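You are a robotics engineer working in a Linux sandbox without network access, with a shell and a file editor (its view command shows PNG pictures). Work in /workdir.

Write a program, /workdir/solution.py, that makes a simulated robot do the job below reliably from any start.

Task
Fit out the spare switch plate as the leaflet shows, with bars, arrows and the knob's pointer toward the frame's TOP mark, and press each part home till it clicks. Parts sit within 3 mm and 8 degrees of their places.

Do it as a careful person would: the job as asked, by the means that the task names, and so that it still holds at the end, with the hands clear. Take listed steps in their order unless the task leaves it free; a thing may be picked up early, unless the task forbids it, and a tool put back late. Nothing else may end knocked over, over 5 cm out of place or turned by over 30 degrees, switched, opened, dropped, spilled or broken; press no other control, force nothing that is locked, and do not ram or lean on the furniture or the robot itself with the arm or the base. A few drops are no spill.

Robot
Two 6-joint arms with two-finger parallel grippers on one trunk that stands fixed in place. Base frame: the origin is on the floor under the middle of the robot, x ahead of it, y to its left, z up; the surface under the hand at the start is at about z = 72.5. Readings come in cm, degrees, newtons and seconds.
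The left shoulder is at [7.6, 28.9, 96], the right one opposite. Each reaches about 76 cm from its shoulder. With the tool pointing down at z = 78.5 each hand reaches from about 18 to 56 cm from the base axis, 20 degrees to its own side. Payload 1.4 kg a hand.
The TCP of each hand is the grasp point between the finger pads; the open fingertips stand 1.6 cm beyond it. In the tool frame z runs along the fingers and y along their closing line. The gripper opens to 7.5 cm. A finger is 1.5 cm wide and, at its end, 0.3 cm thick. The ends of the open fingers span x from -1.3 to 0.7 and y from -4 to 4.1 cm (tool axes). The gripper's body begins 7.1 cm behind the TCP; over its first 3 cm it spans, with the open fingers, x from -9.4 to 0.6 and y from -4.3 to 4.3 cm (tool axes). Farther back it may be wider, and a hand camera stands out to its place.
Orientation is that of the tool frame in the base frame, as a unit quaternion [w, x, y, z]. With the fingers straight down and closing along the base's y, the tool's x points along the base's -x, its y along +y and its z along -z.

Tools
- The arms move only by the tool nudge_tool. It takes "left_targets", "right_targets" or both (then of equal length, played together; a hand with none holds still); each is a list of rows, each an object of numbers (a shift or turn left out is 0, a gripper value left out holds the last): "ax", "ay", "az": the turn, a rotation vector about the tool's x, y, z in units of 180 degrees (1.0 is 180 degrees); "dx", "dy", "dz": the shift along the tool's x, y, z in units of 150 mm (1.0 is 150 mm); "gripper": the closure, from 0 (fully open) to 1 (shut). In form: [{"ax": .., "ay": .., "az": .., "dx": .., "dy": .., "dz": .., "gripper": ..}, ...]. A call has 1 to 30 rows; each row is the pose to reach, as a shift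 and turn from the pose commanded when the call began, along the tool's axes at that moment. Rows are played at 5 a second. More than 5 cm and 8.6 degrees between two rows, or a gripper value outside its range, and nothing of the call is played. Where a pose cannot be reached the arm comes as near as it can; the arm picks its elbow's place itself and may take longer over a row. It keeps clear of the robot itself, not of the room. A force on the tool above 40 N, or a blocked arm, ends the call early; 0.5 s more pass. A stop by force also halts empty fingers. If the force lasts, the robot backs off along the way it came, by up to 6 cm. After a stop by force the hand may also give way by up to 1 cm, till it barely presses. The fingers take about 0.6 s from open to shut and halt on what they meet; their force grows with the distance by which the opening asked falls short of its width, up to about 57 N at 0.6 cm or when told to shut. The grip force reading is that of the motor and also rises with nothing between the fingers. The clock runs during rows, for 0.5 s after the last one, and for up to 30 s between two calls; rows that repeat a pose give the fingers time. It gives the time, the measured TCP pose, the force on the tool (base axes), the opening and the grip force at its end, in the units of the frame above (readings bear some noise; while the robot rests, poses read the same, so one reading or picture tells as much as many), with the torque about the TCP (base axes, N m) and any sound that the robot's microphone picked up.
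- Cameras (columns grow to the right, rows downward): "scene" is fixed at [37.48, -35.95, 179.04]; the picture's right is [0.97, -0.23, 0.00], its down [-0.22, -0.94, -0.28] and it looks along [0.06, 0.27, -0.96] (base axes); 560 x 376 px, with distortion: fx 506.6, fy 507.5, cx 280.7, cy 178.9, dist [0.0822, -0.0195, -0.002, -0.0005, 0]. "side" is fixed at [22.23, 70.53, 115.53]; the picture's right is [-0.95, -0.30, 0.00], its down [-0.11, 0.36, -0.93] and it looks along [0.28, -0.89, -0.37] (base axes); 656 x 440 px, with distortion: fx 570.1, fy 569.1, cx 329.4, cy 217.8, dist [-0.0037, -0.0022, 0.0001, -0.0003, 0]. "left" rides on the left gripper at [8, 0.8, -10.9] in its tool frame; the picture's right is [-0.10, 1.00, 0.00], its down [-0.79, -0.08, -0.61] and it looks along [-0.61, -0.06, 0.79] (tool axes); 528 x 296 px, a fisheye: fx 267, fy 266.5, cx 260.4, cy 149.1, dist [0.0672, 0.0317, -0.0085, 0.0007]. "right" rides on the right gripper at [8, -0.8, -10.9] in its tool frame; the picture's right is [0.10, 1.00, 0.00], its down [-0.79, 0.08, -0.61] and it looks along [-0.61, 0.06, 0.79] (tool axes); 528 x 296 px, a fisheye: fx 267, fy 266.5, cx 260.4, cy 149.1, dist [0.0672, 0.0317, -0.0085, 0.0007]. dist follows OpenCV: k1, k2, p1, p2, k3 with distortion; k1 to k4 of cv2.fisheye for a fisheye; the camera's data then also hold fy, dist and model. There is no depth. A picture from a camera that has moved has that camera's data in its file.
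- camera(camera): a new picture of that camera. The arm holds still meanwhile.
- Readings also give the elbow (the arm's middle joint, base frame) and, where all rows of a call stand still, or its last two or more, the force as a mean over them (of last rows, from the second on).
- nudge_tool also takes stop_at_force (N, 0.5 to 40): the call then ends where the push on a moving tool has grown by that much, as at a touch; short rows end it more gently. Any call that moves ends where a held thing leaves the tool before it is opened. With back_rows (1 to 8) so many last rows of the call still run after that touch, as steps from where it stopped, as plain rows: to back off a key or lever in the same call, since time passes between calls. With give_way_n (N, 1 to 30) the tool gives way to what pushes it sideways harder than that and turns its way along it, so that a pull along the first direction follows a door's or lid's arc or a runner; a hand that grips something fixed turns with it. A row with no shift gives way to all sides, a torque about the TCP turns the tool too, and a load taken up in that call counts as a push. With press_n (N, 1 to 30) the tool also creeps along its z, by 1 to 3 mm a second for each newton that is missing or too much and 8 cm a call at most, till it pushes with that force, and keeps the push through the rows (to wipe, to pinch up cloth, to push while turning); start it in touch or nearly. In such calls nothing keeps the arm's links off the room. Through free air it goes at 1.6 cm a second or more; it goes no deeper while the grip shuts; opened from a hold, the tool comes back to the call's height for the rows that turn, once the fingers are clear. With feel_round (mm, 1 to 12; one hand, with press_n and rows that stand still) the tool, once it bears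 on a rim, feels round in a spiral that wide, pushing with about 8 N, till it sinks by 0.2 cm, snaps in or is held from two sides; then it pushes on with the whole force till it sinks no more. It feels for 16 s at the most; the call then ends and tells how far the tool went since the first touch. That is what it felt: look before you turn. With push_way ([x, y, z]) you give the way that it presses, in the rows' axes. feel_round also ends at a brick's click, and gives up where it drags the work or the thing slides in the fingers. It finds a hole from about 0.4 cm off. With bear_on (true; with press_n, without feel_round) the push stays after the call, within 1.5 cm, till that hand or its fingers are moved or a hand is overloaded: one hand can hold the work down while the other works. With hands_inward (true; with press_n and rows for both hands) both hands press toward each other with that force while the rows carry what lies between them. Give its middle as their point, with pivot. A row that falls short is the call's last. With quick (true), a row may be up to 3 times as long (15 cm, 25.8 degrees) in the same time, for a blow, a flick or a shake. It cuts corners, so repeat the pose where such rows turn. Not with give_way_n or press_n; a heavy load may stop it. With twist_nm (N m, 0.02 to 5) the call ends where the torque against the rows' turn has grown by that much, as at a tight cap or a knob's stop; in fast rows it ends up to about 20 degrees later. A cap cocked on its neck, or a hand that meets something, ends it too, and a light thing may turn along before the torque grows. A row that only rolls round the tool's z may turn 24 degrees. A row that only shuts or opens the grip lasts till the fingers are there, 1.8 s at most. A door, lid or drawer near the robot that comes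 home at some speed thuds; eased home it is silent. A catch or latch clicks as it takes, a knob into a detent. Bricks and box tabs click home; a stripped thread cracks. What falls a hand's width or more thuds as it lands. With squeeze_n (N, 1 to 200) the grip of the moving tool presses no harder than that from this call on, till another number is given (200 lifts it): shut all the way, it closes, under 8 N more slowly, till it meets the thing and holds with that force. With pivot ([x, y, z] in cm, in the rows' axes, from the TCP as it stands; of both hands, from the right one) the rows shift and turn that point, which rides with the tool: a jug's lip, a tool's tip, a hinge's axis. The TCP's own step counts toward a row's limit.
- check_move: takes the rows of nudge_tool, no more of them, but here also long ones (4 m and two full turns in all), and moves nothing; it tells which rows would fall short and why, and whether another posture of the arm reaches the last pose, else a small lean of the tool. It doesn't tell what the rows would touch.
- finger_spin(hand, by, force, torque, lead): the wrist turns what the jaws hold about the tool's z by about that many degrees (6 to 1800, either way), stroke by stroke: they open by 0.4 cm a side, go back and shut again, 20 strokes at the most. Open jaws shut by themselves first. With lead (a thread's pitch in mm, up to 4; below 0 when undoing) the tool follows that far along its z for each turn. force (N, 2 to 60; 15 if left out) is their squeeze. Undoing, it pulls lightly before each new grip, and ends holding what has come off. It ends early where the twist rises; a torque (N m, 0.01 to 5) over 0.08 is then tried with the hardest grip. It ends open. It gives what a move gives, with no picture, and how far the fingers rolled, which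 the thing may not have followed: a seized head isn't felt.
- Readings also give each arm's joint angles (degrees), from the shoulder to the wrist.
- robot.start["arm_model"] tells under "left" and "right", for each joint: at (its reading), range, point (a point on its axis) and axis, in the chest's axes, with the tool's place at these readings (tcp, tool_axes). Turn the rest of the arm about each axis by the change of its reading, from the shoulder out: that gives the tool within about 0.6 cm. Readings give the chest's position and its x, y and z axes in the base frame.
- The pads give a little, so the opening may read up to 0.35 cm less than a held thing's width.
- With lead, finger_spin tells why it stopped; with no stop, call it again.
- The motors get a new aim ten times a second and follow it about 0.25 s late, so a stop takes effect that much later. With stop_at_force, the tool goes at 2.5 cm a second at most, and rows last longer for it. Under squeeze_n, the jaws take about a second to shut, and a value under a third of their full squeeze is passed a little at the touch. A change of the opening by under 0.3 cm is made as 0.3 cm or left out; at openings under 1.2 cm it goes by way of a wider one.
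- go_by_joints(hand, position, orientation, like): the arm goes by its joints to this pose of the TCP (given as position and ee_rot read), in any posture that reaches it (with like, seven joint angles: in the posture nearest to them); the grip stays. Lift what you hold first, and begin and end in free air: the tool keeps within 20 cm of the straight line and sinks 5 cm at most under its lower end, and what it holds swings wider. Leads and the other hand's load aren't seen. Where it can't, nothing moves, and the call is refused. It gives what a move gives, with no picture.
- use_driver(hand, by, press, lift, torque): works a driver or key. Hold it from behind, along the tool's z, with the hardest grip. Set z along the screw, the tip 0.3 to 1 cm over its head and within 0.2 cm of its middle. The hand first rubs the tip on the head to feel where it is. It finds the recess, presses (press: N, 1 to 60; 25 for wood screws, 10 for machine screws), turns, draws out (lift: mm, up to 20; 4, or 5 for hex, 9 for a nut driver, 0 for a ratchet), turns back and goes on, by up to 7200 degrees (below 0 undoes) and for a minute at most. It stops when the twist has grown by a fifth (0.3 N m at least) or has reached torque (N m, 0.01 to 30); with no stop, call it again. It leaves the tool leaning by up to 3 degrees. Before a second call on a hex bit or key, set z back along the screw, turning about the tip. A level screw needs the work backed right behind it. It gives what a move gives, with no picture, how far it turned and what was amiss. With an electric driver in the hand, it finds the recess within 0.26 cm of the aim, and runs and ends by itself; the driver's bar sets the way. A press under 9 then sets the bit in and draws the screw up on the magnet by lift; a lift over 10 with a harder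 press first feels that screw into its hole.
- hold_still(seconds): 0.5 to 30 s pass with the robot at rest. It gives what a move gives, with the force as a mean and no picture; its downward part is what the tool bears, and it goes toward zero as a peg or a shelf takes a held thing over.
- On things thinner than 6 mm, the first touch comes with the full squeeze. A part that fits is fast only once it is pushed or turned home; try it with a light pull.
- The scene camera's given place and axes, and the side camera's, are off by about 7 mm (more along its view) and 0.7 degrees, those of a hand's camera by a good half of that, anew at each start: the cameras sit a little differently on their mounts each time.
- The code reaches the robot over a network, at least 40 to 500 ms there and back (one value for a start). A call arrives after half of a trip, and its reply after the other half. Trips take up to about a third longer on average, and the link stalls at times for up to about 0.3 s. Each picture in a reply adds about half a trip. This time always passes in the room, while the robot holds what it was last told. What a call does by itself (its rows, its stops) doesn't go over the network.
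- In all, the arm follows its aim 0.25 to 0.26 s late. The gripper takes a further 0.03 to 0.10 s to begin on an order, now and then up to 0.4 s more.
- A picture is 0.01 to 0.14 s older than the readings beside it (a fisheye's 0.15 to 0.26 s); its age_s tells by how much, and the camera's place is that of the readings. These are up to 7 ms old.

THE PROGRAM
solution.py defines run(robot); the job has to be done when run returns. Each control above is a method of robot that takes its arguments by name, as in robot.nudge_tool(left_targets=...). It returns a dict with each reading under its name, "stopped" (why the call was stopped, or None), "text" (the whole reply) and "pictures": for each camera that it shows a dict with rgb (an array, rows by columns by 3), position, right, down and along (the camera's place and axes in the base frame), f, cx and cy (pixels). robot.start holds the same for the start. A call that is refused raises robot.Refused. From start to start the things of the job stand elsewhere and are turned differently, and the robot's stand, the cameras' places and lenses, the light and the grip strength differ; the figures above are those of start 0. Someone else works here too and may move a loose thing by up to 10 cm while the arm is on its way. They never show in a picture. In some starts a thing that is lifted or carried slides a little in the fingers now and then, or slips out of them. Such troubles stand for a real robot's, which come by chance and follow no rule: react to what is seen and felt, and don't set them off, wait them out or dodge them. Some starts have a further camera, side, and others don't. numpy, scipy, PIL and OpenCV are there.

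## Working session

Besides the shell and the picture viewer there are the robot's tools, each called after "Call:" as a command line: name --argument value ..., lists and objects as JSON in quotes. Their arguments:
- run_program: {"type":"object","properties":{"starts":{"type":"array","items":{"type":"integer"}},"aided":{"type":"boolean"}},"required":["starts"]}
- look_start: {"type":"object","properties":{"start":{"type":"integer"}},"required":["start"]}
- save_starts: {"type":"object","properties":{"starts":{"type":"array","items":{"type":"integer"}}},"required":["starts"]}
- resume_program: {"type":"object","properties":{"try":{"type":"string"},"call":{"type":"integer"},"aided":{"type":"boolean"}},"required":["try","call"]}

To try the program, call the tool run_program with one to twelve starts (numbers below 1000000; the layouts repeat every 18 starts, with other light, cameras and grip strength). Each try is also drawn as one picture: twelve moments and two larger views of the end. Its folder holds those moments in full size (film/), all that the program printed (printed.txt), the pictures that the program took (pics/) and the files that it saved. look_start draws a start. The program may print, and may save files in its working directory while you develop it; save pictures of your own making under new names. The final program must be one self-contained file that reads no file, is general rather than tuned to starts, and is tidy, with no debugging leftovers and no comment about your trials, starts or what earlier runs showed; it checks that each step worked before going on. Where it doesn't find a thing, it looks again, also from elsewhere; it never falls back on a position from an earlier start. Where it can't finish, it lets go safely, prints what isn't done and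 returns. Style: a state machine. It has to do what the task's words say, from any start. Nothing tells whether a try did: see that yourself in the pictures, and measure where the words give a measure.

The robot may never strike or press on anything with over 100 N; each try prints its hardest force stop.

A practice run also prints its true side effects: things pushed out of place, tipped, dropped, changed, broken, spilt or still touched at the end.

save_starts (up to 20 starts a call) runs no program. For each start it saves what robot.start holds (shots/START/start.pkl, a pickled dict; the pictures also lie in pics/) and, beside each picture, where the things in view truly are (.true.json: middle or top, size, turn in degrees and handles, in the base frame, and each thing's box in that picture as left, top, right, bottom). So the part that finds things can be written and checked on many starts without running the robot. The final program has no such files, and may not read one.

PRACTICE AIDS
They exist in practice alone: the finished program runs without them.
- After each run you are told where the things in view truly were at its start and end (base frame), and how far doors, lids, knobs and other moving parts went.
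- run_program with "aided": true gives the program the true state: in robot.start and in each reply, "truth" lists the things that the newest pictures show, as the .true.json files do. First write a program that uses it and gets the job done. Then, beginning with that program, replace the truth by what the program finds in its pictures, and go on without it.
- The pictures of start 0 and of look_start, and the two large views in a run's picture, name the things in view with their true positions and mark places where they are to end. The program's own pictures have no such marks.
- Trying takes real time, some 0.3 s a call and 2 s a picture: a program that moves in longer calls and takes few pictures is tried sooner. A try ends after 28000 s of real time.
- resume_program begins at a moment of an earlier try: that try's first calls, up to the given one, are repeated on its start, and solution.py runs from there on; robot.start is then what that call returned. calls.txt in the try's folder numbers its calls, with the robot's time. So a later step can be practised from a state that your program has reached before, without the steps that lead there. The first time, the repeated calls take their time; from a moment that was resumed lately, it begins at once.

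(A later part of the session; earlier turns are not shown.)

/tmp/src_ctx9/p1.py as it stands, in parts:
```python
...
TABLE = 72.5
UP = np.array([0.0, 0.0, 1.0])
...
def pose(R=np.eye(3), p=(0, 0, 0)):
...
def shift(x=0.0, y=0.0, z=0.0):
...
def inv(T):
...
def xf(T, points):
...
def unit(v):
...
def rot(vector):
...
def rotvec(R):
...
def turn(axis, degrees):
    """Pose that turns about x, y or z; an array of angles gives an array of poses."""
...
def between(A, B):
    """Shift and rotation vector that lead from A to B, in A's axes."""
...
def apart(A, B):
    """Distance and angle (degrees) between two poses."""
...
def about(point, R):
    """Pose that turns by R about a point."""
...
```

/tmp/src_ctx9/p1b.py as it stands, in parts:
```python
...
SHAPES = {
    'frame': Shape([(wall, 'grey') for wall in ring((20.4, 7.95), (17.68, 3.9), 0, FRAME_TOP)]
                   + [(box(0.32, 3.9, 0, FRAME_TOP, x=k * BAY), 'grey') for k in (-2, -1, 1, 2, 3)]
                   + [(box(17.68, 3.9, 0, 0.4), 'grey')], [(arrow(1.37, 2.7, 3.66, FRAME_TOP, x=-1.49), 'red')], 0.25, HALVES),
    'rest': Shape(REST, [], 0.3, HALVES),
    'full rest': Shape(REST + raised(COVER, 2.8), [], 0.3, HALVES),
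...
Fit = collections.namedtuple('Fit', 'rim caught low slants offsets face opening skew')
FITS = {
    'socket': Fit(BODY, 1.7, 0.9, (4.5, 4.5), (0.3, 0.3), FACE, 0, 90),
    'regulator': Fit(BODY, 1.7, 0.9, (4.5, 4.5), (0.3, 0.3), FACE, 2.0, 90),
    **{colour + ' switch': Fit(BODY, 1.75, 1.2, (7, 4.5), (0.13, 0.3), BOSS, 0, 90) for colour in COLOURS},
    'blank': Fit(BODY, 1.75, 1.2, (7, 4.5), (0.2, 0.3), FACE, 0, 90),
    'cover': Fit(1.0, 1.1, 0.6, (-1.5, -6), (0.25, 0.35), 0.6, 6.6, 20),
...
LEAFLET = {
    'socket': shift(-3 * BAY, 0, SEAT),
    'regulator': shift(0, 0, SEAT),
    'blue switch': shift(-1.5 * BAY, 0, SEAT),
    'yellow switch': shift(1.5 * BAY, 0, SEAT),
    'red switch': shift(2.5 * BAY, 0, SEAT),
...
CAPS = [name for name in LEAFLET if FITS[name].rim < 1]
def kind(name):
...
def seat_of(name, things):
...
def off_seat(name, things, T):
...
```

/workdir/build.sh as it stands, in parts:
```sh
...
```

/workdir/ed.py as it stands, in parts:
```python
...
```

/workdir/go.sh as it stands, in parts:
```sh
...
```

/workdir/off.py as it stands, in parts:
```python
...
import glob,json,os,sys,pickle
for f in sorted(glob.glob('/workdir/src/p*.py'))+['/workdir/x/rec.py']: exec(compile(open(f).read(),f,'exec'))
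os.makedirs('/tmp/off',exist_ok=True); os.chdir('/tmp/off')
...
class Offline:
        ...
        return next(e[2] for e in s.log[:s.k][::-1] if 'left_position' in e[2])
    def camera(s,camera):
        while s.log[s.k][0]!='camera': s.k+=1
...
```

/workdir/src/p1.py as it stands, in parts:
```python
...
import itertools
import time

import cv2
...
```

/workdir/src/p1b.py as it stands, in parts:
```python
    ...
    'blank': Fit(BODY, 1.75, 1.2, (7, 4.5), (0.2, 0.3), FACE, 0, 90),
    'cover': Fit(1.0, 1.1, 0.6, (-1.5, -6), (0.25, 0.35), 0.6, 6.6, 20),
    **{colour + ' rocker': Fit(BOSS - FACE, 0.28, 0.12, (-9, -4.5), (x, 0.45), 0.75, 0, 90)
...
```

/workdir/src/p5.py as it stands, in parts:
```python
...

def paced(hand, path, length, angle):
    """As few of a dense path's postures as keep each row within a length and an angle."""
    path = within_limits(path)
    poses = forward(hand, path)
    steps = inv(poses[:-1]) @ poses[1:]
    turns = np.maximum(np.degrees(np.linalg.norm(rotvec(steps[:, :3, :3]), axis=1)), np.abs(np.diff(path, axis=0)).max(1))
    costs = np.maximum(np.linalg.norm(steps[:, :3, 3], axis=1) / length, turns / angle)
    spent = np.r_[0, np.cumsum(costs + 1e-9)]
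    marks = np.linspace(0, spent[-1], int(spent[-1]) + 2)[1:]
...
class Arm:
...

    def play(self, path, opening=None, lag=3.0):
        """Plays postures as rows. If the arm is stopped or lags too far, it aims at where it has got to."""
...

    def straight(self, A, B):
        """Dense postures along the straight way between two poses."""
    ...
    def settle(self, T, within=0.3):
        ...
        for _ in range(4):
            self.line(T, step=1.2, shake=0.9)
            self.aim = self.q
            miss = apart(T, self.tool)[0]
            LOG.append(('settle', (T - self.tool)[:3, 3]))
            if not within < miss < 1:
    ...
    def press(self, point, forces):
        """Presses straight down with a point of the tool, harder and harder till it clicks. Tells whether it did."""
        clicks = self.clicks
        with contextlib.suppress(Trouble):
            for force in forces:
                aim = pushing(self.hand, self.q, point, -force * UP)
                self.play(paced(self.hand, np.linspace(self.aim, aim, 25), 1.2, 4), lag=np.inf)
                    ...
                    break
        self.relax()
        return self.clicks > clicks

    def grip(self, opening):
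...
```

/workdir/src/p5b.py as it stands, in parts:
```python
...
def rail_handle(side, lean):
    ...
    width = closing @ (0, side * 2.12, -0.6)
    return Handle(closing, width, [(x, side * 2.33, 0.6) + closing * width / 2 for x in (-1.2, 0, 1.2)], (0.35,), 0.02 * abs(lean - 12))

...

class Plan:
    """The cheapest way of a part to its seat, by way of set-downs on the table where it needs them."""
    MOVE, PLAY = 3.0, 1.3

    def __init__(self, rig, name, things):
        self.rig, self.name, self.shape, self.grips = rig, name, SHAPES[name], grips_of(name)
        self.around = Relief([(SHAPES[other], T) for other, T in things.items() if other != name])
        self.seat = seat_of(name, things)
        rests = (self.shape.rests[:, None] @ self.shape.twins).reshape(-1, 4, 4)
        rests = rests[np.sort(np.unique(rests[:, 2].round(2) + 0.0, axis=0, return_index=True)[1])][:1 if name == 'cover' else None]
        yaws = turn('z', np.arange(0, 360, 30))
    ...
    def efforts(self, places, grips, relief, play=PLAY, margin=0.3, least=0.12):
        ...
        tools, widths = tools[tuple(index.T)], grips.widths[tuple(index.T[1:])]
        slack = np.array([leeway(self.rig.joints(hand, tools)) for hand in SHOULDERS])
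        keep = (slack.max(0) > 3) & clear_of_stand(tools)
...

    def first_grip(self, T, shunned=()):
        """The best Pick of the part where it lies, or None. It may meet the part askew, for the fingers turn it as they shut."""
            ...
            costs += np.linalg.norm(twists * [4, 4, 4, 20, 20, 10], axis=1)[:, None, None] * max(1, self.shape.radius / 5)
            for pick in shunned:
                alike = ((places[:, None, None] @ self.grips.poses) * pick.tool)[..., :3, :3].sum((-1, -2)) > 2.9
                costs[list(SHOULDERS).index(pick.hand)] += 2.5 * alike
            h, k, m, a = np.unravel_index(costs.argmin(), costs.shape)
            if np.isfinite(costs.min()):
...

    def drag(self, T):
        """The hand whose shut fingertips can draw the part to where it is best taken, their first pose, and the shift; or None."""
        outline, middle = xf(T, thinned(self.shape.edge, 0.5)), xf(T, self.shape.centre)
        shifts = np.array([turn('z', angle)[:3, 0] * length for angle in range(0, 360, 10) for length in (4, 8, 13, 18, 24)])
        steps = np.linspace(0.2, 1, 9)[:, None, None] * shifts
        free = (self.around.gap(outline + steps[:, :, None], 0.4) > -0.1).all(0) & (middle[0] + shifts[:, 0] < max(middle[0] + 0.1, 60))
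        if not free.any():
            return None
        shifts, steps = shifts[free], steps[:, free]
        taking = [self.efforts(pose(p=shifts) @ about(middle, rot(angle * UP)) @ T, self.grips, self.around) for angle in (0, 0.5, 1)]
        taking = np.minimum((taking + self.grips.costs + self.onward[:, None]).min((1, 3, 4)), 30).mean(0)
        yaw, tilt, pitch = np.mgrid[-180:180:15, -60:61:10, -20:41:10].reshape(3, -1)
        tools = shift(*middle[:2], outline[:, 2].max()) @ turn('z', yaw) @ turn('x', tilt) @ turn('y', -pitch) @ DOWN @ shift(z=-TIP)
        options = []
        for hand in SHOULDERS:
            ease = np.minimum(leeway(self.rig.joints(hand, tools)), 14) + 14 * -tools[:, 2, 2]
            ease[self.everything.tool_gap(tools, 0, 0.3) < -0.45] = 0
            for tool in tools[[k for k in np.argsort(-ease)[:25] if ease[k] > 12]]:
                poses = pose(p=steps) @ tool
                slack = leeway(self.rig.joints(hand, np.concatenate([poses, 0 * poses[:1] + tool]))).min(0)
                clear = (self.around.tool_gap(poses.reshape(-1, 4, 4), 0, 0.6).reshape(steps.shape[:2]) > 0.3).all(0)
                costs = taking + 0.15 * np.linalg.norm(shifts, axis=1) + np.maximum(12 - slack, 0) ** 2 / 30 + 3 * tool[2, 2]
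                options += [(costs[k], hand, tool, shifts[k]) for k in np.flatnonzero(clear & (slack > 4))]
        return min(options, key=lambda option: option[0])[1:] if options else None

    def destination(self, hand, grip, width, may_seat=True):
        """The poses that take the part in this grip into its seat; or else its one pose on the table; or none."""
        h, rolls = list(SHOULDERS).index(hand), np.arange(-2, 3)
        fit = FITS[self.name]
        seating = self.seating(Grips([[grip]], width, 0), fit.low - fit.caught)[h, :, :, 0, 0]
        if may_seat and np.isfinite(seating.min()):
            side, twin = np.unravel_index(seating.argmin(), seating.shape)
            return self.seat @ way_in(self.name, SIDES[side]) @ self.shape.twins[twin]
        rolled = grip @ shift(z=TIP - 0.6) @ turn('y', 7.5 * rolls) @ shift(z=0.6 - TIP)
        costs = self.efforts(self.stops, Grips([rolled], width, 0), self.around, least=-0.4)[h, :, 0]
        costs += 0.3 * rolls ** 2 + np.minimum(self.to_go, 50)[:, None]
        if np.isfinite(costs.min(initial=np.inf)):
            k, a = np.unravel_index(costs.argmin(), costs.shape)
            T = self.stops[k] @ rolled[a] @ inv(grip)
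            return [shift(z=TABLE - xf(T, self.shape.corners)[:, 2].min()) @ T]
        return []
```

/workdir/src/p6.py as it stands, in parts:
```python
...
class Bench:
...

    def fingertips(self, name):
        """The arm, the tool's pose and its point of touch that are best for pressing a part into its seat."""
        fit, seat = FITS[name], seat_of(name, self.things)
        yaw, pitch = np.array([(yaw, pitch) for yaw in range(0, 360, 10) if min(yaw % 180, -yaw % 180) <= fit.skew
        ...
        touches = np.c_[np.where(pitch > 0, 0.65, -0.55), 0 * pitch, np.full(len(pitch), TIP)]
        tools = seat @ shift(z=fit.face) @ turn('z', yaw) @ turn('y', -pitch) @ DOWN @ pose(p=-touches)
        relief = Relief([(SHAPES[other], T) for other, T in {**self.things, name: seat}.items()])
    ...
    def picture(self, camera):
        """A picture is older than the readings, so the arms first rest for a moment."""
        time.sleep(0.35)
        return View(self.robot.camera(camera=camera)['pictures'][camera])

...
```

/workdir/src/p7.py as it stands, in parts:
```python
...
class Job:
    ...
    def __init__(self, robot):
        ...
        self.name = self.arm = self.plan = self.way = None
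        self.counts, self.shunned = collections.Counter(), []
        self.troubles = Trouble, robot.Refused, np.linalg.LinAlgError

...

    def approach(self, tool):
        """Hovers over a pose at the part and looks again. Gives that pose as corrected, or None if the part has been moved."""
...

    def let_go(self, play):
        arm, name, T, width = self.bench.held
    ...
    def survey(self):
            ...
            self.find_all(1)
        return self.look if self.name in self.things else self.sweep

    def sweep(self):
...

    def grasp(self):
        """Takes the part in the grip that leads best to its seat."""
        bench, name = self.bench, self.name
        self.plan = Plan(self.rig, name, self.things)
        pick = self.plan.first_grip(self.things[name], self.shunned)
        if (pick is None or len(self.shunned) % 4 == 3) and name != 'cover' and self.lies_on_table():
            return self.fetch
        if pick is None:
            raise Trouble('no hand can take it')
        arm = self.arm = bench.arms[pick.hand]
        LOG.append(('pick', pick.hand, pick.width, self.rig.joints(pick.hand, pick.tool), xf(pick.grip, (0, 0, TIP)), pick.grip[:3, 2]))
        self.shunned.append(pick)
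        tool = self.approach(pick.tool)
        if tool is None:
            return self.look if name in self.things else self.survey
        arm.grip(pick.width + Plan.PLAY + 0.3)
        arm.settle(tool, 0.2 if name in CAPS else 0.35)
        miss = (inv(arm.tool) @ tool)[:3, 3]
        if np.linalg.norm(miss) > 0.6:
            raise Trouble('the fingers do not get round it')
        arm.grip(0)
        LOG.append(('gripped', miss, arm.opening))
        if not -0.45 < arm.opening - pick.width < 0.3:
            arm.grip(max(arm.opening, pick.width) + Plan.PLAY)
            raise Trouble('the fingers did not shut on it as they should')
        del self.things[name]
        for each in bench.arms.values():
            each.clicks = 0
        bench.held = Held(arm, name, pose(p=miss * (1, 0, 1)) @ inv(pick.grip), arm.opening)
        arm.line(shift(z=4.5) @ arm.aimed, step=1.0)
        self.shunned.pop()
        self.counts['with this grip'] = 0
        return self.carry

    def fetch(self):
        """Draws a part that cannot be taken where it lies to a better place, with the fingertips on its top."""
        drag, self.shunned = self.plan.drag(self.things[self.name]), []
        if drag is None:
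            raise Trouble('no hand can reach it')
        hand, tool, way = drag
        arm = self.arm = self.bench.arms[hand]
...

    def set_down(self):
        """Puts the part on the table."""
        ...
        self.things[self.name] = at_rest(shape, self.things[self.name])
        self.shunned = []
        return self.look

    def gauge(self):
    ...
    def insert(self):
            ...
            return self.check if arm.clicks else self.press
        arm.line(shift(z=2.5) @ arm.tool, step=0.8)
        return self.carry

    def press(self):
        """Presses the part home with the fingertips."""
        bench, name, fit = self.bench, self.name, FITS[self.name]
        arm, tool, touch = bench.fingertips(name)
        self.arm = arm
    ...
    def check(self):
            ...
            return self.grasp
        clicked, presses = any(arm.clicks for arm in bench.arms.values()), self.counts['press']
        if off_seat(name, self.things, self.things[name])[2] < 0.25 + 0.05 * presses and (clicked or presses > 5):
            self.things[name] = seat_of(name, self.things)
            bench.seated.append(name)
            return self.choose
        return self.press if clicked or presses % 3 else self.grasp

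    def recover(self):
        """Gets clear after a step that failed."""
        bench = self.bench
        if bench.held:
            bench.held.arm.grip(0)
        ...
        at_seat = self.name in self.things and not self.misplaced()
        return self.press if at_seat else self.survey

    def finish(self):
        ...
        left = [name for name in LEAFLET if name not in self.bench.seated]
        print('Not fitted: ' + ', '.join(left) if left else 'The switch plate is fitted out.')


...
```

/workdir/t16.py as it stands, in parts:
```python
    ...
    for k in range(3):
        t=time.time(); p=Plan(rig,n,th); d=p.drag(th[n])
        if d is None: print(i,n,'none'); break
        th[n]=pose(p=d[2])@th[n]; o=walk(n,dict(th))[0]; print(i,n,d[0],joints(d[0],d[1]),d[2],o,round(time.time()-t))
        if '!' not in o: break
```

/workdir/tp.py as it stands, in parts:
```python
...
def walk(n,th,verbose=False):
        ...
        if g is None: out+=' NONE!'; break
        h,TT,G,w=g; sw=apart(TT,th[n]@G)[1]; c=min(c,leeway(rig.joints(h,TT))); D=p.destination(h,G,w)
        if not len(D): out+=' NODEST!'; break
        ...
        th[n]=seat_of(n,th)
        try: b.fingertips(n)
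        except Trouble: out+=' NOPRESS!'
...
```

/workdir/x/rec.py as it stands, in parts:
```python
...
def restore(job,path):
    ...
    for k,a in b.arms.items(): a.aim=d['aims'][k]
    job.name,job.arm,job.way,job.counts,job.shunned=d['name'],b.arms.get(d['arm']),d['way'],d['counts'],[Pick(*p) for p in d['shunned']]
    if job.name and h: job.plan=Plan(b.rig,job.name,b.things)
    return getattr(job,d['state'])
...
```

```bash
cd /workdir; cat > /tmp/e1.py <<'E'
from ed import *
# --- the arms
swap('p5','def paced(','    costs = np.maximum(np.linalg','''def paced(hand, path, length, angle):
    """As few of a dense path's postures as keep each row within a length and an angle. A nearly straight elbow goes slower."""
    path = within_limits(path)
    poses, changes = forward(hand, path), np.abs(np.diff(path, axis=0))
    steps = inv(poses[:-1]) @ poses[1:]
    changes[:, 2] *= 1 + np.maximum(42 - path[1:, 2], 0) / 6
    turns = np.maximum(np.degrees(np.linalg.norm(rotvec(steps[:, :3, :3]), axis=1)), changes.max(1))
''')
swap('p5','    def play(self','    def straight(','''    def rest(self):
        """Waits till the arm stands still."""
        for _ in range(6):
            before = self.q
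            self.note(self.robot.hold_still(seconds=0.5))
            if np.abs(self.q - before).max() < 0.15:
                break

    def play(self, path, opening=None, lag=3.0):
        """Plays postures as rows. If the arm is stopped or lags too far, it aims at where it has got to."""
        for first in range(0, len(path), 30):
            part = within_limits(np.array(path[first:first + 30]))
            start = forward(self.hand, self.aim)
            rows = [dict(zip(('dx', 'dy', 'dz', 'ax', 'ay', 'az'), (between(start, T) / np.repeat([15, np.pi], 3)).tolist()))
                    for T in forward(self.hand, part)]
            if opening is not None:
                rows = [dict(row, gripper=float(np.clip(1 - opening / 7.5, 0, 1))) for row in rows]
            self.note(self.robot.nudge_tool(**{self.hand + '_targets': rows}))
            self.aim, stopped = part[-1], self.reply['stopped']
            if not stopped and apart(self.aimed, self.tool)[0] > lag:
                self.rest()
            if stopped or apart(self.aimed, self.tool)[0] > lag:
                self.aim = self.q
                raise Trouble(stopped or f'the {self.hand} arm fell short')

''')
sub('p5','''            self.line(T, step=1.2, shake=0.9)
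            self.aim = self.q
''','''            self.line(T, step=1.2, shake=0.9)
            self.rest()
            self.aim = self.q
''')
sub('p5','''        self.relax()
        return self.clicks > clicks
''','''        with contextlib.suppress(Trouble):
            self.relax()
''')
sub('p5',' till it clicks. Tells whether it did."""',' till it clicks."""')
sub('p6','''        """A picture is older than the readings, so the arms first rest for a moment."""
        time.sleep(0.35)
''','''        """A picture is older than the readings, so the arm that bears the camera first comes to rest."""
        self.arms.get(camera, self.arms['left']).rest()
''')
sub('p1','import time\n','')
# --- the planner
sub('p5b','''for x in (-1.2, 0, 1.2)], (0.35,), 0.02 * abs(lean - 12))''','''for x in (-3.5, -1.2, 0, 1.2, 3.5)],
                  (0.35 + 0.005 * lean,), 0.03 * abs(lean - 10))''')
sub('p1b',"'cover': Fit(1.0, 1.1, 0.6,","'cover': Fit(1.0, 1.1, 0.7,")
sub('p5b','''    """The cheapest way of a part to its seat, by way of set-downs on the table where it needs them."""
    MOVE, PLAY = 3.0, 1.3

    def __init__(self, rig, name, things):
        self.rig, self.name, self.shape, self.grips = rig, name, SHAPES[name], grips_of(name)
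''','''    """The cheapest way of a part to its seat, by way of set-downs on the table where it needs them.

    It shuns the hands and tool poses with which a step has failed.
    """
    MOVE, PLAY = 3.0, 1.3

    def __init__(self, rig, name, things, shunned):
        self.rig, self.name, self.shape, self.grips, self.shunned = rig, name, SHAPES[name], grips_of(name), shunned
''')
swap('p5b','        slack = np.array([leeway(self.rig.joints(hand, tools)) for','    def first_grip(','''        q = np.array([self.rig.joints(hand, tools) for hand in SHOULDERS])
        keep = (leeway(q).max(0) > 3) & clear_of_stand(tools)
        index, tools, q = index[keep], tools[keep], q[:, keep]
        gap, slack = relief.tool_gap(tools, np.minimum(widths[keep] + play, 7.5), margin), leeway(q)
        cost = (np.degrees(np.arccos(np.minimum(-tools[:, 2, 2], 1))) / 35) ** 2 + (pitch_of(tools) / 40) ** 2 + 3 * np.maximum(0.45 - gap, 0)
        cost = cost + np.maximum(14 - slack, 0) ** 2 / 60 + np.maximum(37 - q[..., 2], 0) ** 2 / 16
        for hand, tool in self.shunned:
            alike = ((tools * tool)[:, :3, :3].sum((1, 2)) > 2.9) & (np.linalg.norm((tools - tool)[:, :3, 3], axis=1) < 4)
            cost[list(SHOULDERS).index(hand)] += 2 * alike
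        costs[(slice(None), *index.T)] = np.where((slack > 3) & (gap > least), cost, np.inf)
        return costs

    def seating(self, grips, least=0.02):
        """The costs of seating the part, for each hand, side that it comes from, turn that leaves it alike, and grip."""
        fit, twins, small = FITS[self.name], self.shape.twins, self.name in CAPS
        entries = [self.seat @ shift(z=-1.5 if small else -1.0) @ way_in(self.name, side)[0] @ twins for side in SIDES]
        costs = np.stack([self.efforts(entry, grips, self.around, 0, 0, least) for entry in entries], 1)
        costs += self.efforts(self.seat @ shift(z=fit.low) @ twins, grips, self.around, 0.4, 0, least)[:, None]
        tools = twins[:, None, None] @ grips.poses
        costs += (np.maximum(pitch_of(tools) - 18, 0) / (5 if small else 14)) ** 2
        if self.name == 'cover':
            costs = np.where(np.multiply.outer(SIDES, (tools @ shift(z=TIP))[..., 1, 3]) < 0, costs, np.inf)
        return costs

''')
sub('p5b','''class Plan:''','''def pitch_of(tools):
    """By how many degrees the camera's side of the tool hangs down; the more, the flatter its view."""
    return np.degrees(np.arcsin(np.clip(-tools[..., 2, 0], 0, 1)))


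class Plan:''')
sub('p5b','def first_grip(self, T, shunned=()):','def first_grip(self, T):')
sub('p5b','''            for pick in shunned:
                alike = ((places[:, None, None] @ self.grips.poses) * pick.tool)[..., :3, :3].sum((-1, -2)) > 2.9
                costs[list(SHOULDERS).index(pick.hand)] += 2.5 * alike
''','')
swap('p5b','    def drag(self',None,'''    def drag(self, T):
        """The hand whose shut fingers can hook the part's far edge and draw it to a better place, their pose, and the shift; or None."""
        outline, middle = xf(T, thinned(self.shape.edge, 0.3)), xf(T, self.shape.centre)
        tilt, roll = np.array(list(itertools.product(range(25, 66, 5), (-90, -75, 75, 90)))).T
        lengths, options = np.array([4, 7, 11, 16]), []
        for heading in range(-90, 91, 10):
            away = turn('z', heading)[:3, 0]
            shifts = -lengths[:, None] * away
            steps = np.linspace(0, 1, 9)[:, None, None] * shifts
            free = (self.around.gap(outline + steps[3:, :, None], 0.4) > -0.1).all(0)
            tip = middle + away * (((outline - middle) @ away).max() + 0.7)
            tools = pose(p=tip) @ turn('z', heading) @ turn('y', -tilt) @ DOWN @ turn('z', roll) @ shift(z=-TIP)
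            tools[:, 2, 3] -= self.everything.tool_gap(tools, 0, 0)
            poses = pose(p=steps)[:, :, None] @ tools
            clear = (self.around.tool_gap(poses.reshape(-1, 4, 4), 0, 0.5).reshape(poses.shape[:3]) > 0.3).all(0) & free[:, None]
            clear &= xf(tools, TIP * UP)[:, 2] < outline[:, 2].max() + 0.3
            if clear.any():
                turned = [pose(p=shifts) @ about(middle, rot(angle * UP)) @ T for angle in (-0.5, 0, 0.5)]
                taking = [self.efforts(places, self.grips, self.around) + self.grips.costs + self.onward[:, None] for places in turned]
                taking = np.minimum(np.min(taking, axis=(1, 3, 4)), 30).mean(0) + 0.1 * lengths
                for hand, shoulder in SHOULDERS.items():
                    slack = leeway(self.rig.joints(hand, poses)).min(0)
                    costs = (taking + 0.15 * np.linalg.norm(middle + shifts - shoulder, axis=1))[:, None]
                    costs = costs + np.maximum(14 - slack, 0) ** 2 / 30 + (tilt / 35) ** 2 + np.abs(np.abs(roll) - 90) / 10
                    options += [(costs[k, j], hand, tools[j], shifts[k]) for k, j in np.argwhere(clear & (slack > 3))]
        return min(options, key=lambda option: option[0])[1:] if options else None

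    def destination(self, hand, grip, width, may_seat):
        """The poses that take the part in this grip into its seat; or else its one pose on the table; or none."""
        h, rolls, fit = list(SHOULDERS).index(hand), np.arange(-2, 3), FITS[self.name]
        seating = self.seating(Grips([[grip]], width, 0), fit.low - fit.caught)[h, :, :, 0, 0]
        rolled = grip @ shift(z=TIP - 0.6) @ turn('y', 7.5 * rolls) @ shift(z=0.6 - TIP)
        setting = self.efforts(self.stops, Grips([rolled], width, 0), self.around, least=-0.4)[h, :, 0]
        setting += 0.3 * rolls ** 2 + np.minimum(self.to_go, 50)[:, None]
        if may_seat and seating.min() < setting.min(initial=np.inf) + 2:
            side, twin = np.unravel_index(seating.argmin(), seating.shape)
            return self.seat @ way_in(self.name, SIDES[side]) @ self.shape.twins[twin]
        if np.isfinite(setting.min(initial=np.inf)):
            k, a = np.unravel_index(setting.argmin(), setting.shape)
            T = self.stops[k] @ rolled[a] @ inv(grip)
            return [shift(z=TABLE - xf(T, self.shape.corners)[:, 2].min()) @ T]
        return []
''')
sub('p6','''    def fingertips(self, name):
        """The arm, the tool's pose and its point of touch that are best for pressing a part into its seat."""
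''','''    def fingertips(self, name, along):
        """The arm, the tool's pose and its point of touch that are best for pressing a part into its seat, so far along its x."""
''')
sub('p6','tools = seat @ shift(z=fit.face) @ turn','tools = seat @ shift(along, 0, fit.face) @ turn')
E
python3 /tmp/e1.py; sed -i 's/p=Plan(rig,n,th)/p=Plan(rig,n,th,[])/; s/p.destination(h,G,w)/p.destination(h,G,w,True)/; s/b.fingertips(n)/b.fingertips(n,0)/' tp.py t16.py; time python3 t16.py
```

```text
2 yellow switch none
2 blank left [-19.8  85.5  35.    8.4  24.  -93.2] [-6.9 -1.2 -0. ] blank(65,7) l4.5[49/0>42/0]c29 r4.5[40/0>-37/0] l4.5[0/0>0/0] 4
7 knob right [ 28.6  89.8  40.2 -14.6  10.3 -94.9] [-12.3 -10.3  -0. ] knob(58,-7) r2.4[22/0>15/0]c16 l2.4[0/0>0/0] 7
13 red switch left [-25.1  81.4  44.8   3.9   3.9  86.7] [-15.    5.5  -0. ] red switch(53,11) l3.6[7/3>7/4]c26 l4.5[47/0>-37/0] 3
11 blue switch right [ 14.9  75.6  46.3  24.   -8.5 102.3] [-16.  -0.  -0.] blue switch(53,-12) l4.5[41/0>-44/0]c43 2
15 guard right [ 5.  74.  48.3 27.9 -2.5 94.3] [-16.  -0.  -0.] guard(51,-21) r0.5[0/0>0/0]c31 l0.5[0/0>0/0] 3
real	0m19.365s
user	0m17.212s
sys	0m3.321s
```

```bash
cd /workdir; cat > /tmp/e2.py <<'E'
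from ed import *
sub('p5b','''        """The hand whose shut fingers can hook the part's far edge and draw it to a better place, their pose, and the shift; or None."""
''','''        """The hand whose shut fingers can draw the part to a better place, their pose, and the shift; or None.

        They hook its far edge, or lie on its top where that is out of reach.
        """
''')
sub('p5b','''        tilt, roll = np.array(list(itertools.product(range(25, 66, 5), (-90, -75, 75, 90)))).T
''','''        tilt, roll, short = np.array(list(itertools.product(range(25, 71, 5), (-90, -75, 75, 90), (0, 1, 2, 3)))).T
''')
sub('p5b','''            tip = middle + away * (((outline - middle) @ away).max() + 0.7)
            tools = pose(p=tip) @''','''            tips = middle + np.outer(((outline - middle) @ away).max() + 0.7 - short, away)
            tools = pose(p=tips) @''')
sub('p5b','''(tilt / 35) ** 2 + np.abs(np.abs(roll) - 90) / 10
''','''(tilt / 35) ** 2 + np.abs(np.abs(roll) - 90) / 10 + 3 * np.sqrt(short)
''')
sub('p5b','''            clear &= xf(tools, TIP * UP)[:, 2] < outline[:, 2].max() + 0.3
''','''            clear &= self.everything.tool_gap(tools, 0, 0.3) < self.around.tool_gap(tools, 0, 0.3)
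''')
sub('p5b','''            clear &= self.everything.tool_gap(tools, 0, 0.3) < self.around.tool_gap(tools, 0, 0.3)
''','''            clear &= xf(tools, TIP * UP)[:, 2] < outline[:, 2].max() + 0.4
''')
E
python3 /tmp/e2.py; sed -i 's/print(i,n,d\[0\],joints(d\[0\],d\[1\]),d\[2\]/print(i,n,d[0],joints(d[0],d[1]),"tip",xf(d[1],TIP*UP)-xf(th[n],SHAPES[n].centre)+d[2],d[2]/' t16.py; time python3 t16.py
```

```text
2 yellow switch none
2 blank left [-27.1  84.9  38.9   4.4  21.9  73.7] tip [-0.6  0.   1.2] [-16.  -0.  -0.] blank(55,8) l3.2[0/-3>0/-4]c7 l4.5[40/0>-37/0] l4.5[0/0>0/0] 4
7 knob right [ 28.6  89.8  40.2 -14.6  10.3 -94.9] tip [1.4 1.2 0.8] [-12.3 -10.3  -0. ] knob(58,-7) r2.4[22/0>15/0]c16 l2.4[0/0>0/0] 6
13 red switch left [-25.1  81.4  44.8   3.9   3.9  86.7] tip [ 3.  -1.1  0.3] [-15.    5.5  -0. ] red switch(53,11) l3.6[7/3>7/4]c26 l4.5[47/0>-37/0] 4
11 blue switch right [ 14.9  75.6  46.3  24.   -8.5 102.3] tip [3.1 0.  0.1] [-16.  -0.  -0.] blue switch(53,-12) l4.5[41/0>-44/0]c43 3
15 guard right [ 5.  74.  48.3 27.9 -2.5 94.3] tip [ 2.7  0.  -0.5] [-16.  -0.  -0.] guard(51,-21) r0.5[0/0>0/0]c31 l0.5[0/0>0/0] 3
real	0m22.598s
user	0m20.590s
sys	0m3.250s
```

```bash
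cd /workdir; grep -n -A2 "^    drag" runs/029_start20/log.txt | cut -c1-200; cat > /tmp/t.py <<'E'
exec(open('tp.py').read().split("if __name__")[0]); np.set_printoptions(precision=1,suppress=True)
th=dict(L[2]); n='yellow switch'; print(th[n].round(2)); print({k:v[:2,3].round(0) for k,v in th.items()})
E
python3 /tmp/t.py; ls shots/2/ shots/2/pics
```

```text
189:    drag left [ -5.39  78.12  41.68  19.64   2.64 -91.83] [-4.17 23.64  0.  ]
190-    settle [ 0.1  -0.08  0.29]
191-    observe yellow switch [('yellow switch', 0.89, 0.99)]
--
195:    dragged [-4.19 22.93  0.04] [-5.3, -2.3, 2.9]
196-[173 t=348 cpu=39] yellow switch look
197-    observe yellow switch [('yellow switch', 0.82, 0.92), ('yellow switch', 0.81, 0.91), ('yellow rocker', 0.06, 0.21)]
--
202:    drag left [  12.55   74.83   42.72   32.85    7.98 -102.78] [-16.91   6.16   0.  ]
203-    settle [-0.01 -0.05 -0.08]
204-    observe yellow switch [('yellow switch', 0.73, 0.83)]
--
208:    dragged [-16.73   5.85  -0.13] [2.0, 1.0, 1.3]
209-[184 t=381 cpu=42] yellow switch look
210-    observe yellow switch [('yellow switch', 0.81, 0.93), ('yellow switch', 0.81, 0.93), ('yellow rocker', 0.41, 0.56)]
[[ 0.1 -0.8 -0.7 75.7]
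 [ 0.1  0.7 -0.8 21.3]
 [ 1.   0.   0.1 73.4]
 [ 0.   0.   0.   1. ]]
{'socket': array([ 50., -19.]), 'regulator': array([41., 20.]), 'blank': array([71.,  8.]), 'blue switch': array([43.,  2.]), 'blue rocker': array([ 70., -14.]), 'yellow switch': array([76., 21.]), 'yellow rocker': array([66., -4.]), 'red switch': array([60.,  2.]), 'red rocker': array([68., -9.]), 'knob': array([34., 21.]), 'guard': array([46., 11.]), 'cover': array([64., 24.]), 'rest': array([64., 24.]), 'board': array([68., -9.]), 'frame': array([53., 23.])}
shots/2/:
pics
start.pkl

shots/2/pics:
000_left.json
000_left.png
000_left.true.json
000_right.json
000_right.png
000_right.true.json
000_scene.json
000_scene.png
000_scene.true.json
000_side.json
000_side.png
000_side.true.json
```

```bash
cd /workdir; cat > /tmp/e3.py <<'E'
from ed import *
swap('p5b','    def drag(self','    def destination(','''    def drag(self, T):
        """The hand whose shut fingers can draw the part to a better place, their first pose, and the shift; or None.

        They hook its far edge, which cannot tip it, or else they lie on its top.
        """
        outline, middle = xf(T, thinned(self.shape.edge, 0.3)), xf(T, self.shape.centre)
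        shifts = np.array([turn('z', angle)[:3, 0] * length for angle in range(0, 360, 10) for length in (4, 7, 11, 16, 24)])
        steps = np.linspace(0, 1, 17)[:, None, None] * shifts
        free = (self.around.gap(outline + steps[3:, :, None], 0.4) > -0.1).all(0) & (middle[0] + shifts[:, 0] < max(middle[0] + 0.1, 60))
        if not free.any():
            return None
        shifts, steps = shifts[free], steps[:, free]
        taking = [self.efforts(pose(p=shifts) @ about(middle, rot(angle * UP)) @ T, self.grips, self.around) for angle in (0, 0.5, 1)]
        taking = np.minimum((taking + self.grips.costs + self.onward[:, None]).min((1, 3, 4)), 30).mean(0)
        heading, tilt, roll, hooks = np.array(list(itertools.product(range(-90, 91, 10), range(25, 66, 5), (-90, 90), (0, 1)))).T
        away = turn('z', heading)[:, :3, 0]
        tips = middle + away * (hooks * (((outline - middle) @ away.T).max(0) + 0.7))[:, None]
        tools = pose(p=tips) @ turn('z', heading) @ turn('y', -tilt) @ DOWN @ turn('z', roll) @ shift(z=-TIP)
        tools[:, 2, 3] -= self.everything.tool_gap(tools, 0, 0)
        skews = np.degrees(np.arccos(np.clip(-away @ unit(shifts).T, -1, 1)))
        common = taking + 0.15 * np.linalg.norm(shifts, axis=1) + np.where(hooks[:, None], (skews / 15) ** 2, 6) + (tilt[:, None] / 35) ** 2
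        options = []
        for hand, shoulder in SHOULDERS.items():
            slack = leeway(self.rig.joints(hand, pose(p=steps[::16, None]) @ tools[:, None])).min(0)
            costs = common + np.maximum(14 - slack, 0) ** 2 / 30 + 0.15 * np.linalg.norm(middle + shifts - shoulder, axis=1)
            options += [(costs[j, k], hand, j, k) for j, k in np.argwhere((slack > 3) & ((skews < 25) | (hooks[:, None] == 0)))]
        for _, hand, j, k in sorted(options):
            poses = pose(p=steps[:, k]) @ tools[j]
            if self.around.tool_gap(poses, 0, 0.5).min() > 0.3 and leeway(self.rig.joints(hand, poses)).min() > 3:
                return hand, tools[j], shifts[k]
        return None

''')
E
python3 /tmp/e3.py;  time python3 t16.py
```

```text
2 yellow switch left [ -5.6  79.1  39.5  21.5   3.6 -94.3] tip [-0.  -0.   1.4] [-4.2 23.6  0. ] yellow switch(72,45) l4.5~27[41/3>-37/0]c22 l4.5[0/0>0/0] 3
2 blank left [-24.2  90.   33.2  -2.4  12.2  82.8] tip [ 2.7 -0.5  1.2] [-23.6  -4.2   0. ] blank(48,4) l4.5[11/0>12/0]c25 l4.5[40/0>-37/0] l4.5[0/0>0/0] 3
7 knob right [25.  92.2 30.6 -2.7 -4.4 92.5] tip [1.8 0.6 0.7] [-22.6  -8.2   0. ] knob(48,-5) l2.4[-7/0>-7/0]c11 5
13 red switch left [-25.1  81.4  44.8   3.9   3.9  86.7] tip [ 3.  -1.1  0.3] [-15.    5.5   0. ] red switch(53,11) l3.6[7/3>7/4]c26 l4.5[47/0>-37/0] 3
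11 blue switch right [13.4 77.7 41.1 26.2 -2.  92.8] tip [3.2 0.6 0.6] [-23.6  -4.2   0. ] blue switch(45,-16) l4.5[48/0>-37/0]c59 2
15 guard right [ 5.  74.  48.3 27.9 -2.5 94.3] tip [ 2.7 -0.  -0.5] [-16.   0.   0.] guard(51,-21) r0.5[0/0>0/0]c31 l0.5[0/0>0/0] 2
real	0m19.196s
user	0m17.621s
sys	0m3.218s
```

```bash
cd /workdir; cat > /tmp/e4.py <<'E'
from ed import *
sub('p5b','common = taking + 0.15 * np.linalg.norm(shifts, axis=1)','common = taking + 0.25 * np.linalg.norm(shifts, axis=1)')
sub('p7','''        self.counts, self.shunned = collections.Counter(), []
        self.troubles''','''        self.counts, self.shunned, self.silent = collections.Counter(), [], []
        self.troubles''')
swap('p7','    def approach(','    def let_go(','''    def corrected(self, tool):
        """Looks at the part again. Gives a pose of the tool at it as corrected, or None if the part has been moved."""
        before = self.things[self.name]
        if self.bench.observe(self.arm, self.name, False) and np.less(apart(before, self.things[self.name]), (1.0, 8)).all():
            return self.things[self.name] @ inv(before) @ tool
        return None

    def approach(self, tool):
        """Hovers over a pose of the tool at the part, and corrects it."""
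        self.bench.travel(self.arm, self.rig.joints(self.arm.hand, shift(z=4.5) @ tool), 7.5)
        self.arm.settle(self.arm.aimed, np.inf)
        return self.corrected(tool)

''')
swap('p7','    def grasp(','    def set_down(','''    def grasp(self):
        """Takes the part in the grip that leads best to its seat."""
        bench, name = self.bench, self.name
        self.plan = Plan(self.rig, name, self.things, self.shunned)
        pick = self.plan.first_grip(self.things[name])
        if (pick is None or self.counts['misses'] > 2) and name != 'cover' and self.lies_on_table():
            return self.fetch
        if pick is None:
            raise Trouble('no hand can take it')
        arm = self.arm = bench.arms[pick.hand]
        LOG.append(('pick', pick.hand, pick.width, self.rig.joints(pick.hand, pick.tool), xf(pick.grip, (0, 0, TIP)), pick.grip[:3, 2]))
        self.shunned.append((pick.hand, pick.tool))
        self.counts['misses'] += 1
        tool, thin = self.approach(pick.tool), kind(name) in ('cover', 'rocker')
        if tool is not None:
            arm.grip(pick.width + Plan.PLAY + 0.3)
            arm.settle(tool, 0.2 if thin or name in CAPS else 0.35)
            tool = self.corrected(tool) if thin else tool
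        if tool is None:
            return self.look if name in self.things else self.survey
        if thin and apart(tool, arm.tool)[0] > 0.2:
            arm.settle(tool, 0.2)
        miss = (inv(arm.tool) @ tool)[:3, 3]
        if np.linalg.norm(miss) > 0.6:
            raise Trouble('the fingers do not get round it')
        arm.grip(pick.width - 0.8 if pick.width > 2 else 0)
        LOG.append(('gripped', miss, arm.opening))
        if not -0.45 < arm.opening - pick.width < 0.3:
            arm.grip(max(arm.opening, pick.width) + Plan.PLAY)
            raise Trouble('the fingers did not shut on it as they should')
        arm.grip(0)
        del self.things[name]
        for each in bench.arms.values():
            each.clicks = 0
        bench.held = Held(arm, name, pose(p=miss * (1, 0, 1)) @ inv(pick.grip), arm.opening)
        arm.line(shift(z=4.5) @ arm.aimed, step=1.0)
        self.shunned.pop()
        self.counts['misses'] = self.counts['with this grip'] = 0
        return self.carry

    def fetch(self):
        """Draws a part that cannot be taken where it lies to a better place."""
        drag, self.counts['misses'] = self.plan.drag(self.things[self.name]), 0
        if drag is None:
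            raise Trouble('no hand can reach it')
        hand, tool, way = drag
        arm = self.arm = self.bench.arms[hand]
        LOG.append(('drag', hand, self.rig.joints(hand, tool), way))
        tool = self.approach(tool)
        if tool is not None:
            arm.grip(0)
            arm.settle(shift(z=1.2) @ tool)
            arm.line(tool, step=0.5)
            postures = paced(hand, arm.straight(tool, pose(p=way) @ tool), 0.7, 3)
            aims = [pushing(hand, q, TIP * UP, -2.5 * UP) for q in [arm.aim, *postures]]
            arm.play(np.vstack([np.linspace(arm.aim, aims[0], 6), aims]), lag=np.inf)
            LOG.append(('dragged', (arm.tool - tool)[:3, 3], arm.reply[hand + '_contact_force']))
            self.things[self.name] = shift(*(arm.tool - tool)[:2, 3]) @ self.things[self.name]
            arm.line(shift(z=4.5) @ arm.tool, step=1.0)
        return self.look if self.name in self.things else self.survey

    def carry(self):
        """Sees how the part sits in the fingers, and takes it to its seat or to where it is to be gripped anew."""
        self.counts['with this grip'] += 1
        self.set_out(self.bench.measure_held() is not None and self.counts['with this grip'] <= 5)
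        if (self.bench.measure_held() or 0) > 0.4:
            return self.carry
        return self.set_down if len(self.way) == 1 else self.gauge if self.name in CAPS else self.insert

''')
sub('p7','''        self.shunned = []
        return self.look
''','''        return self.look
''')
sub('p7','''        arm.line(shift(z=2.5) @ arm.tool, step=0.8)
        return self.carry
''','''        self.shunned.append((arm.hand, self.way[-1] @ inv(bench.held.T)))
        self.plan = Plan(self.rig, self.name, self.things, self.shunned)
        arm.line(shift(z=2.5) @ arm.tool, step=0.8)
        return self.carry
''')
sub('p7','''        """Presses the part home with the fingertips."""
''','''        """Presses the part home with the fingertips; the long cover at one place after another."""
''')
sub('p7','bench.fingertips(name)',"bench.fingertips(name, (6, 0, -6)[self.counts['press'] % 3] * (name == 'cover'))")
swap('p7','        clicked, presses = any(','    def recover(','''        clicked, presses = any(arm.clicks for arm in bench.arms.values()), self.counts['press']
        height = off_seat(name, self.things, self.things[name])[2]
        if height < 0.25 + 0.05 * presses * clicked and (clicked or presses > 5):
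            self.things[name] = seat_of(name, self.things)
            bench.seated.append(name)
            self.silent += [name] * (not clicked)
            return self.choose
        perched = height >= 0.25 and not clicked and presses > 0
        return self.grasp if perched and presses % 3 == 0 else self.press

''')
sub('p7','''        return self.press if at_seat else self.survey''','''        return self.check if at_seat else self.survey''')
sub('p7','''        print('Not fitted: ' + ', '.join(left) if left else 'The switch plate is fitted out.')
''','''        if self.silent:
            print('In place, but not heard to click: ' + ', '.join(self.silent))
        if left:
            print('Not fitted: ' + ', '.join(left))
        if not left + self.silent:
            print('The switch plate is fitted out.')
''')
E
python3 /tmp/e4.py; (python3 tp.py 0 1 2 3 4 5 6 7 8 > /tmp/tpa.txt 2>&1 &  python3 tp.py 9 10 11 12 13 14 15 16 17 > /tmp/tpb.txt 2>&1; wait); cat /tmp/tpa.txt /tmp/tpb.txt
```

```text
0 frame [48.  8.] 24 s 22 moves 
1 frame [53.  3.] 19 s 19 moves cover(67,-0) r2.2~2[13/-26>14/-17]c9
2 frame [53. 23.] 14 s 17 moves yellow switch(76,21) NONE! | blank(71,8) NONE! | blue rocker(70,-14) r2.1[37/0>30/0]c4 l4.4[0/0>0/0]
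3 frame [53.  3.] 16 s 17 moves 
4 frame [48.  3.] 19 s 22 moves 
5 frame [48.  8.] 17 s 19 moves 
6 frame [48.  6.] 16 s 20 moves 
7 frame [48. 18.] 17 s 19 moves knob(71,4) NONE!
8 frame [48. 18.] 19 s 20 moves 
9 frame [48.  8.] 22 s 18 moves 
10 frame [48.  3.] 18 s 20 moves 
11 frame [48.  8.] 15 s 19 moves regulator(52,26) l4.4[0/0>0/0]c5 | blue switch(69,-12) r4.5~11[41/0>-37/0]c22 l4.5[22/0>22/0]
12 frame [48.  8.] 17 s 18 moves socket(61,-37) r4.5[-15/0>-15/0]c7 l4.5[0/0>0/0]
13 frame [48. 27.] 17 s 19 moves red switch(68,6) l3.8~4[50/0>42/0]c17 r4.5[40/0>-37/0] l4.5[0/0>0/0]
14 frame [48.  8.] 19 s 21 moves 
15 frame [48. -2.] 14 s 15 moves yellow switch(43,-22) r4.5[33/0>-52/0]c6
16 frame [48.  3.] 14 s 17 moves 
17 frame [48.  8.] 19 s 21 moves 
```

```bash
cd /workdir; python3 - <<'E'
s=open('x/rec.py').read()
s=s.replace("[Pick(*p) for p in d['shunned']]","[p[:2] for p in d['shunned']]").replace("Plan(b.rig,job.name,b.things)","Plan(b.rig,job.name,b.things,job.shunned)")
open('x/rec.py','w').write(s)
s=open('off.py').read()
s=s.replace("    def camera(s,camera):","    def hold_still(s,**kw):\n        if s.k<len(s.log) and s.log[s.k][0]=='hold_still': s.k+=1\n        return next(e[2] for e in s.log[:s.k][::-1]+[(0,0,s.start)] if 'left_position' in e[2])\n    def camera(s,camera):")
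open('off.py','w').write(s)
E
cat > t31.py <<'E'
"""can the planner right every part from every rest?"""
exec(open('tp.py').read().split("if __name__")[0]); np.set_printoptions(precision=1,suppress=True)
for i in map(int,sys.argv[1:]):
  for n in ('knob','guard','blue rocker','blank','red switch','socket','regulator'):
    th=dict(L[i])
    for m in LEAFLET:
        if m==n: break
        th[m]=seat_of(m,th)
    spot=Plan(rig,n,th,[]).around.free_spots()[1]+(6,0,0)
    for k,r in enumerate(SHAPES[n].rests):
        t=dict(th); t[n]=pose(p=spot)@turn('z',37)@r
        print(i,'up',r[2,:3],walk(n,t)[0],flush=True)
E
(python3 t31.py 7 > /tmp/a.txt 2>&1 & python3 t31.py 4 > /tmp/b.txt 2>&1; wait); cat /tmp/a.txt; grep '!' /tmp/b.txt
```

```text
7 up [0. 0. 1.] knob(41,-12) l2.4[-15/0>-15/0]c15
7 up [-0.8 -0.6 -0. ] knob(41,-13) r2.4[-29/-9>45/0]c15 l2.4[0/0>0/0]
7 up [ 0.9 -0.5  0. ] knob(42,-12) l2.4[44/1>-30/0]c41 l2.4[0/0>0/0]
7 up [ 1.   0.3 -0. ] knob(41,-11) r2.4[44/1>-30/0]c39 l2.4[0/0>0/0]
7 up [-0.1 -1.  -0. ] knob(41,-13) l2.4[44/-5>-30/0]c67 l2.4[0/0>0/0]
7 up [0.3 1.  0. ] knob(41,-11) r2.4[44/-1>-30/0]c18 l2.4[0/0>0/0]
7 up [-0.9  0.5 -0. ] knob(40,-12) r2.4[0/-1>0/-1]c44 l2.4[44/1>-29/0] l2.4[0/0>0/0]
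7 up [ 0.  0. -1.] knob(41,-12) r2.4~3[-28/-1>44/1]c18 l2.4[44/-1>-30/0] l2.4[0/0>0/0]
7 up [0. 0. 1.] guard(41,-12) r0.5[0/0>0/0]c44 l0.5[0/0>0/0]
7 up [ 0.7  0.  -0.7] guard(42,-12) NONE!
7 up [-0.7  0.  -0.7] guard(40,-12) NONE!
7 up [ 0.   0.5 -0.9] guard(41,-12) NONE!
7 up [-0.  -0.5 -0.9] guard(41,-12) NONE!
7 up [0. 0. 1.] blue rocker(41,-16) r4.4[0/0>0/0]c48 l4.4[0/0>0/0]
7 up [-1.  0.  0.] blue rocker(41,-16) l4.4~22[50/1>-37/0]c14
7 up [-0.  1.  0.] blue rocker(41,-16) r2.1[0/0>0/0]c50 r2.1[52/0>-30/0] l4.4[0/0>0/0]
7 up [-0. -1.  0.] blue rocker(41,-16) l2.1[52/0>-30/0]c65 l4.4[0/0>0/0]
7 up [1. 0. 0.] blue rocker(41,-16) r4.4~3[49/0>-30/0]c26 l4.4[0/0>0/0]
7 up [-0.  0. -1.] blue rocker(41,-16) l2.1~4[25/0>-45/0]c35 r2.1[52/0>-30/0] l4.4[0/0>0/0]
7 up [-1.   0.   0.1] blank(40,-17) r4.5[-17/0>52/0]c15 l4.5[0/0>0/0]
7 up [0.  1.  0.1] blank(40,-15) r2.2[-29/0>45/0]c30 l4.5[0/0>0/0]
7 up [0. 0. 1.] blank(41,-16) r4.5[0/0>0/0]c46 l4.5[0/0>0/0]
7 up [ 0.  0. -1.] blank(41,-16) r3.8[44/0>-34/0]c30 l4.5[40/0>-37/0] l4.5[0/0>0/0]
7 up [-1.   0.   0.1] red switch(40,-17) r4.5[-17/0>52/0]c16 l4.5[0/0>0/0]
7 up [0.  1.  0.1] red switch(40,-15) r2.2[-29/0>45/0]c30 l4.5[0/0>0/0]
7 up [0. 0. 1.] red switch(41,-16) r4.5[0/0>0/0]c46 l4.5[0/0>0/0]
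7 up [ 0.  0. -1.] red switch(41,-16) r3.8[44/0>-34/0]c30 l4.5[40/0>-37/0] l4.5[0/0>0/0]
7 up [0. 0. 1.] socket(41,-24) r4.5[0/0>0/0]c50 l4.5[0/0>0/0]
7 up [0.  1.  0.1] socket(40,-23) r4.4[-36/0>37/0]c15 l4.5[0/0>0/0]
7 up [-0.  -1.   0.1] socket(42,-25) l4.4[36/0>-37/0]c19 l4.5[0/0>0/0]
7 up [-1.   0.   0.1] socket(40,-25) r4.5[-25/0>45/0]c10 l4.5[0/0>0/0]
7 up [ 1.  -0.   0.1] socket(42,-23) r4.5[40/0>-37/0]c31 l4.5[0/0>0/0]
7 up [ 0.  0. -1.] socket(41,-24) r3.8[44/0>-34/0]c29 l4.5[55/0>-29/0]
7 up [0. 0. 1.] regulator(40,17) l4.5[0/0>0/0]c51
7 up [0.  1.  0.1] regulator(39,19) l4.4[38/0>30/0]c39 l4.4[36/0>-37/0] l4.5[0/0>0/0]
7 up [-0.  -1.   0.1] regulator(41,15) l4.4[36/0>-37/0]c38 l4.5[0/0>0/0]
7 up [-1.   0.   0.1] regulator(38,16) l3.8[-12/0>-12/0]c10 l4.5[47/0>-37/0]
7 up [ 1.  -0.   0.1] regulator(42,18) l4.5[55/0>-29/0]c35
7 up [-0.4  0.  -0.9] regulator(39,16) l4.5[-17/0>-17/0]c7 r4.5[20/0>-42/0] l4.5[47/0>-37/0]
7 up [ 0.4  0.  -0.9] regulator(41,18) l4.5[27/0>-34/0]c53 l4.5[55/0>-29/0]
4 up [ 0.7  0.  -0.7] guard(42,-12) NONE!
4 up [-0.7  0.  -0.7] guard(40,-12) NONE!
4 up [ 0.   0.5 -0.9] guard(41,-12) NONE!
4 up [-0.  -0.5 -0.9] guard(41,-12) NONE!
4 up [-1.  0.  0.] blue rocker(41,-12) NONE!
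```

```bash
cd /workdir; ./go.sh "troubles=8,repeat=9"; python3 -m pyflakes solution.py 2>/dev/null | head
```

```text
2006 solution.py
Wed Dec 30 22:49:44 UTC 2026
```

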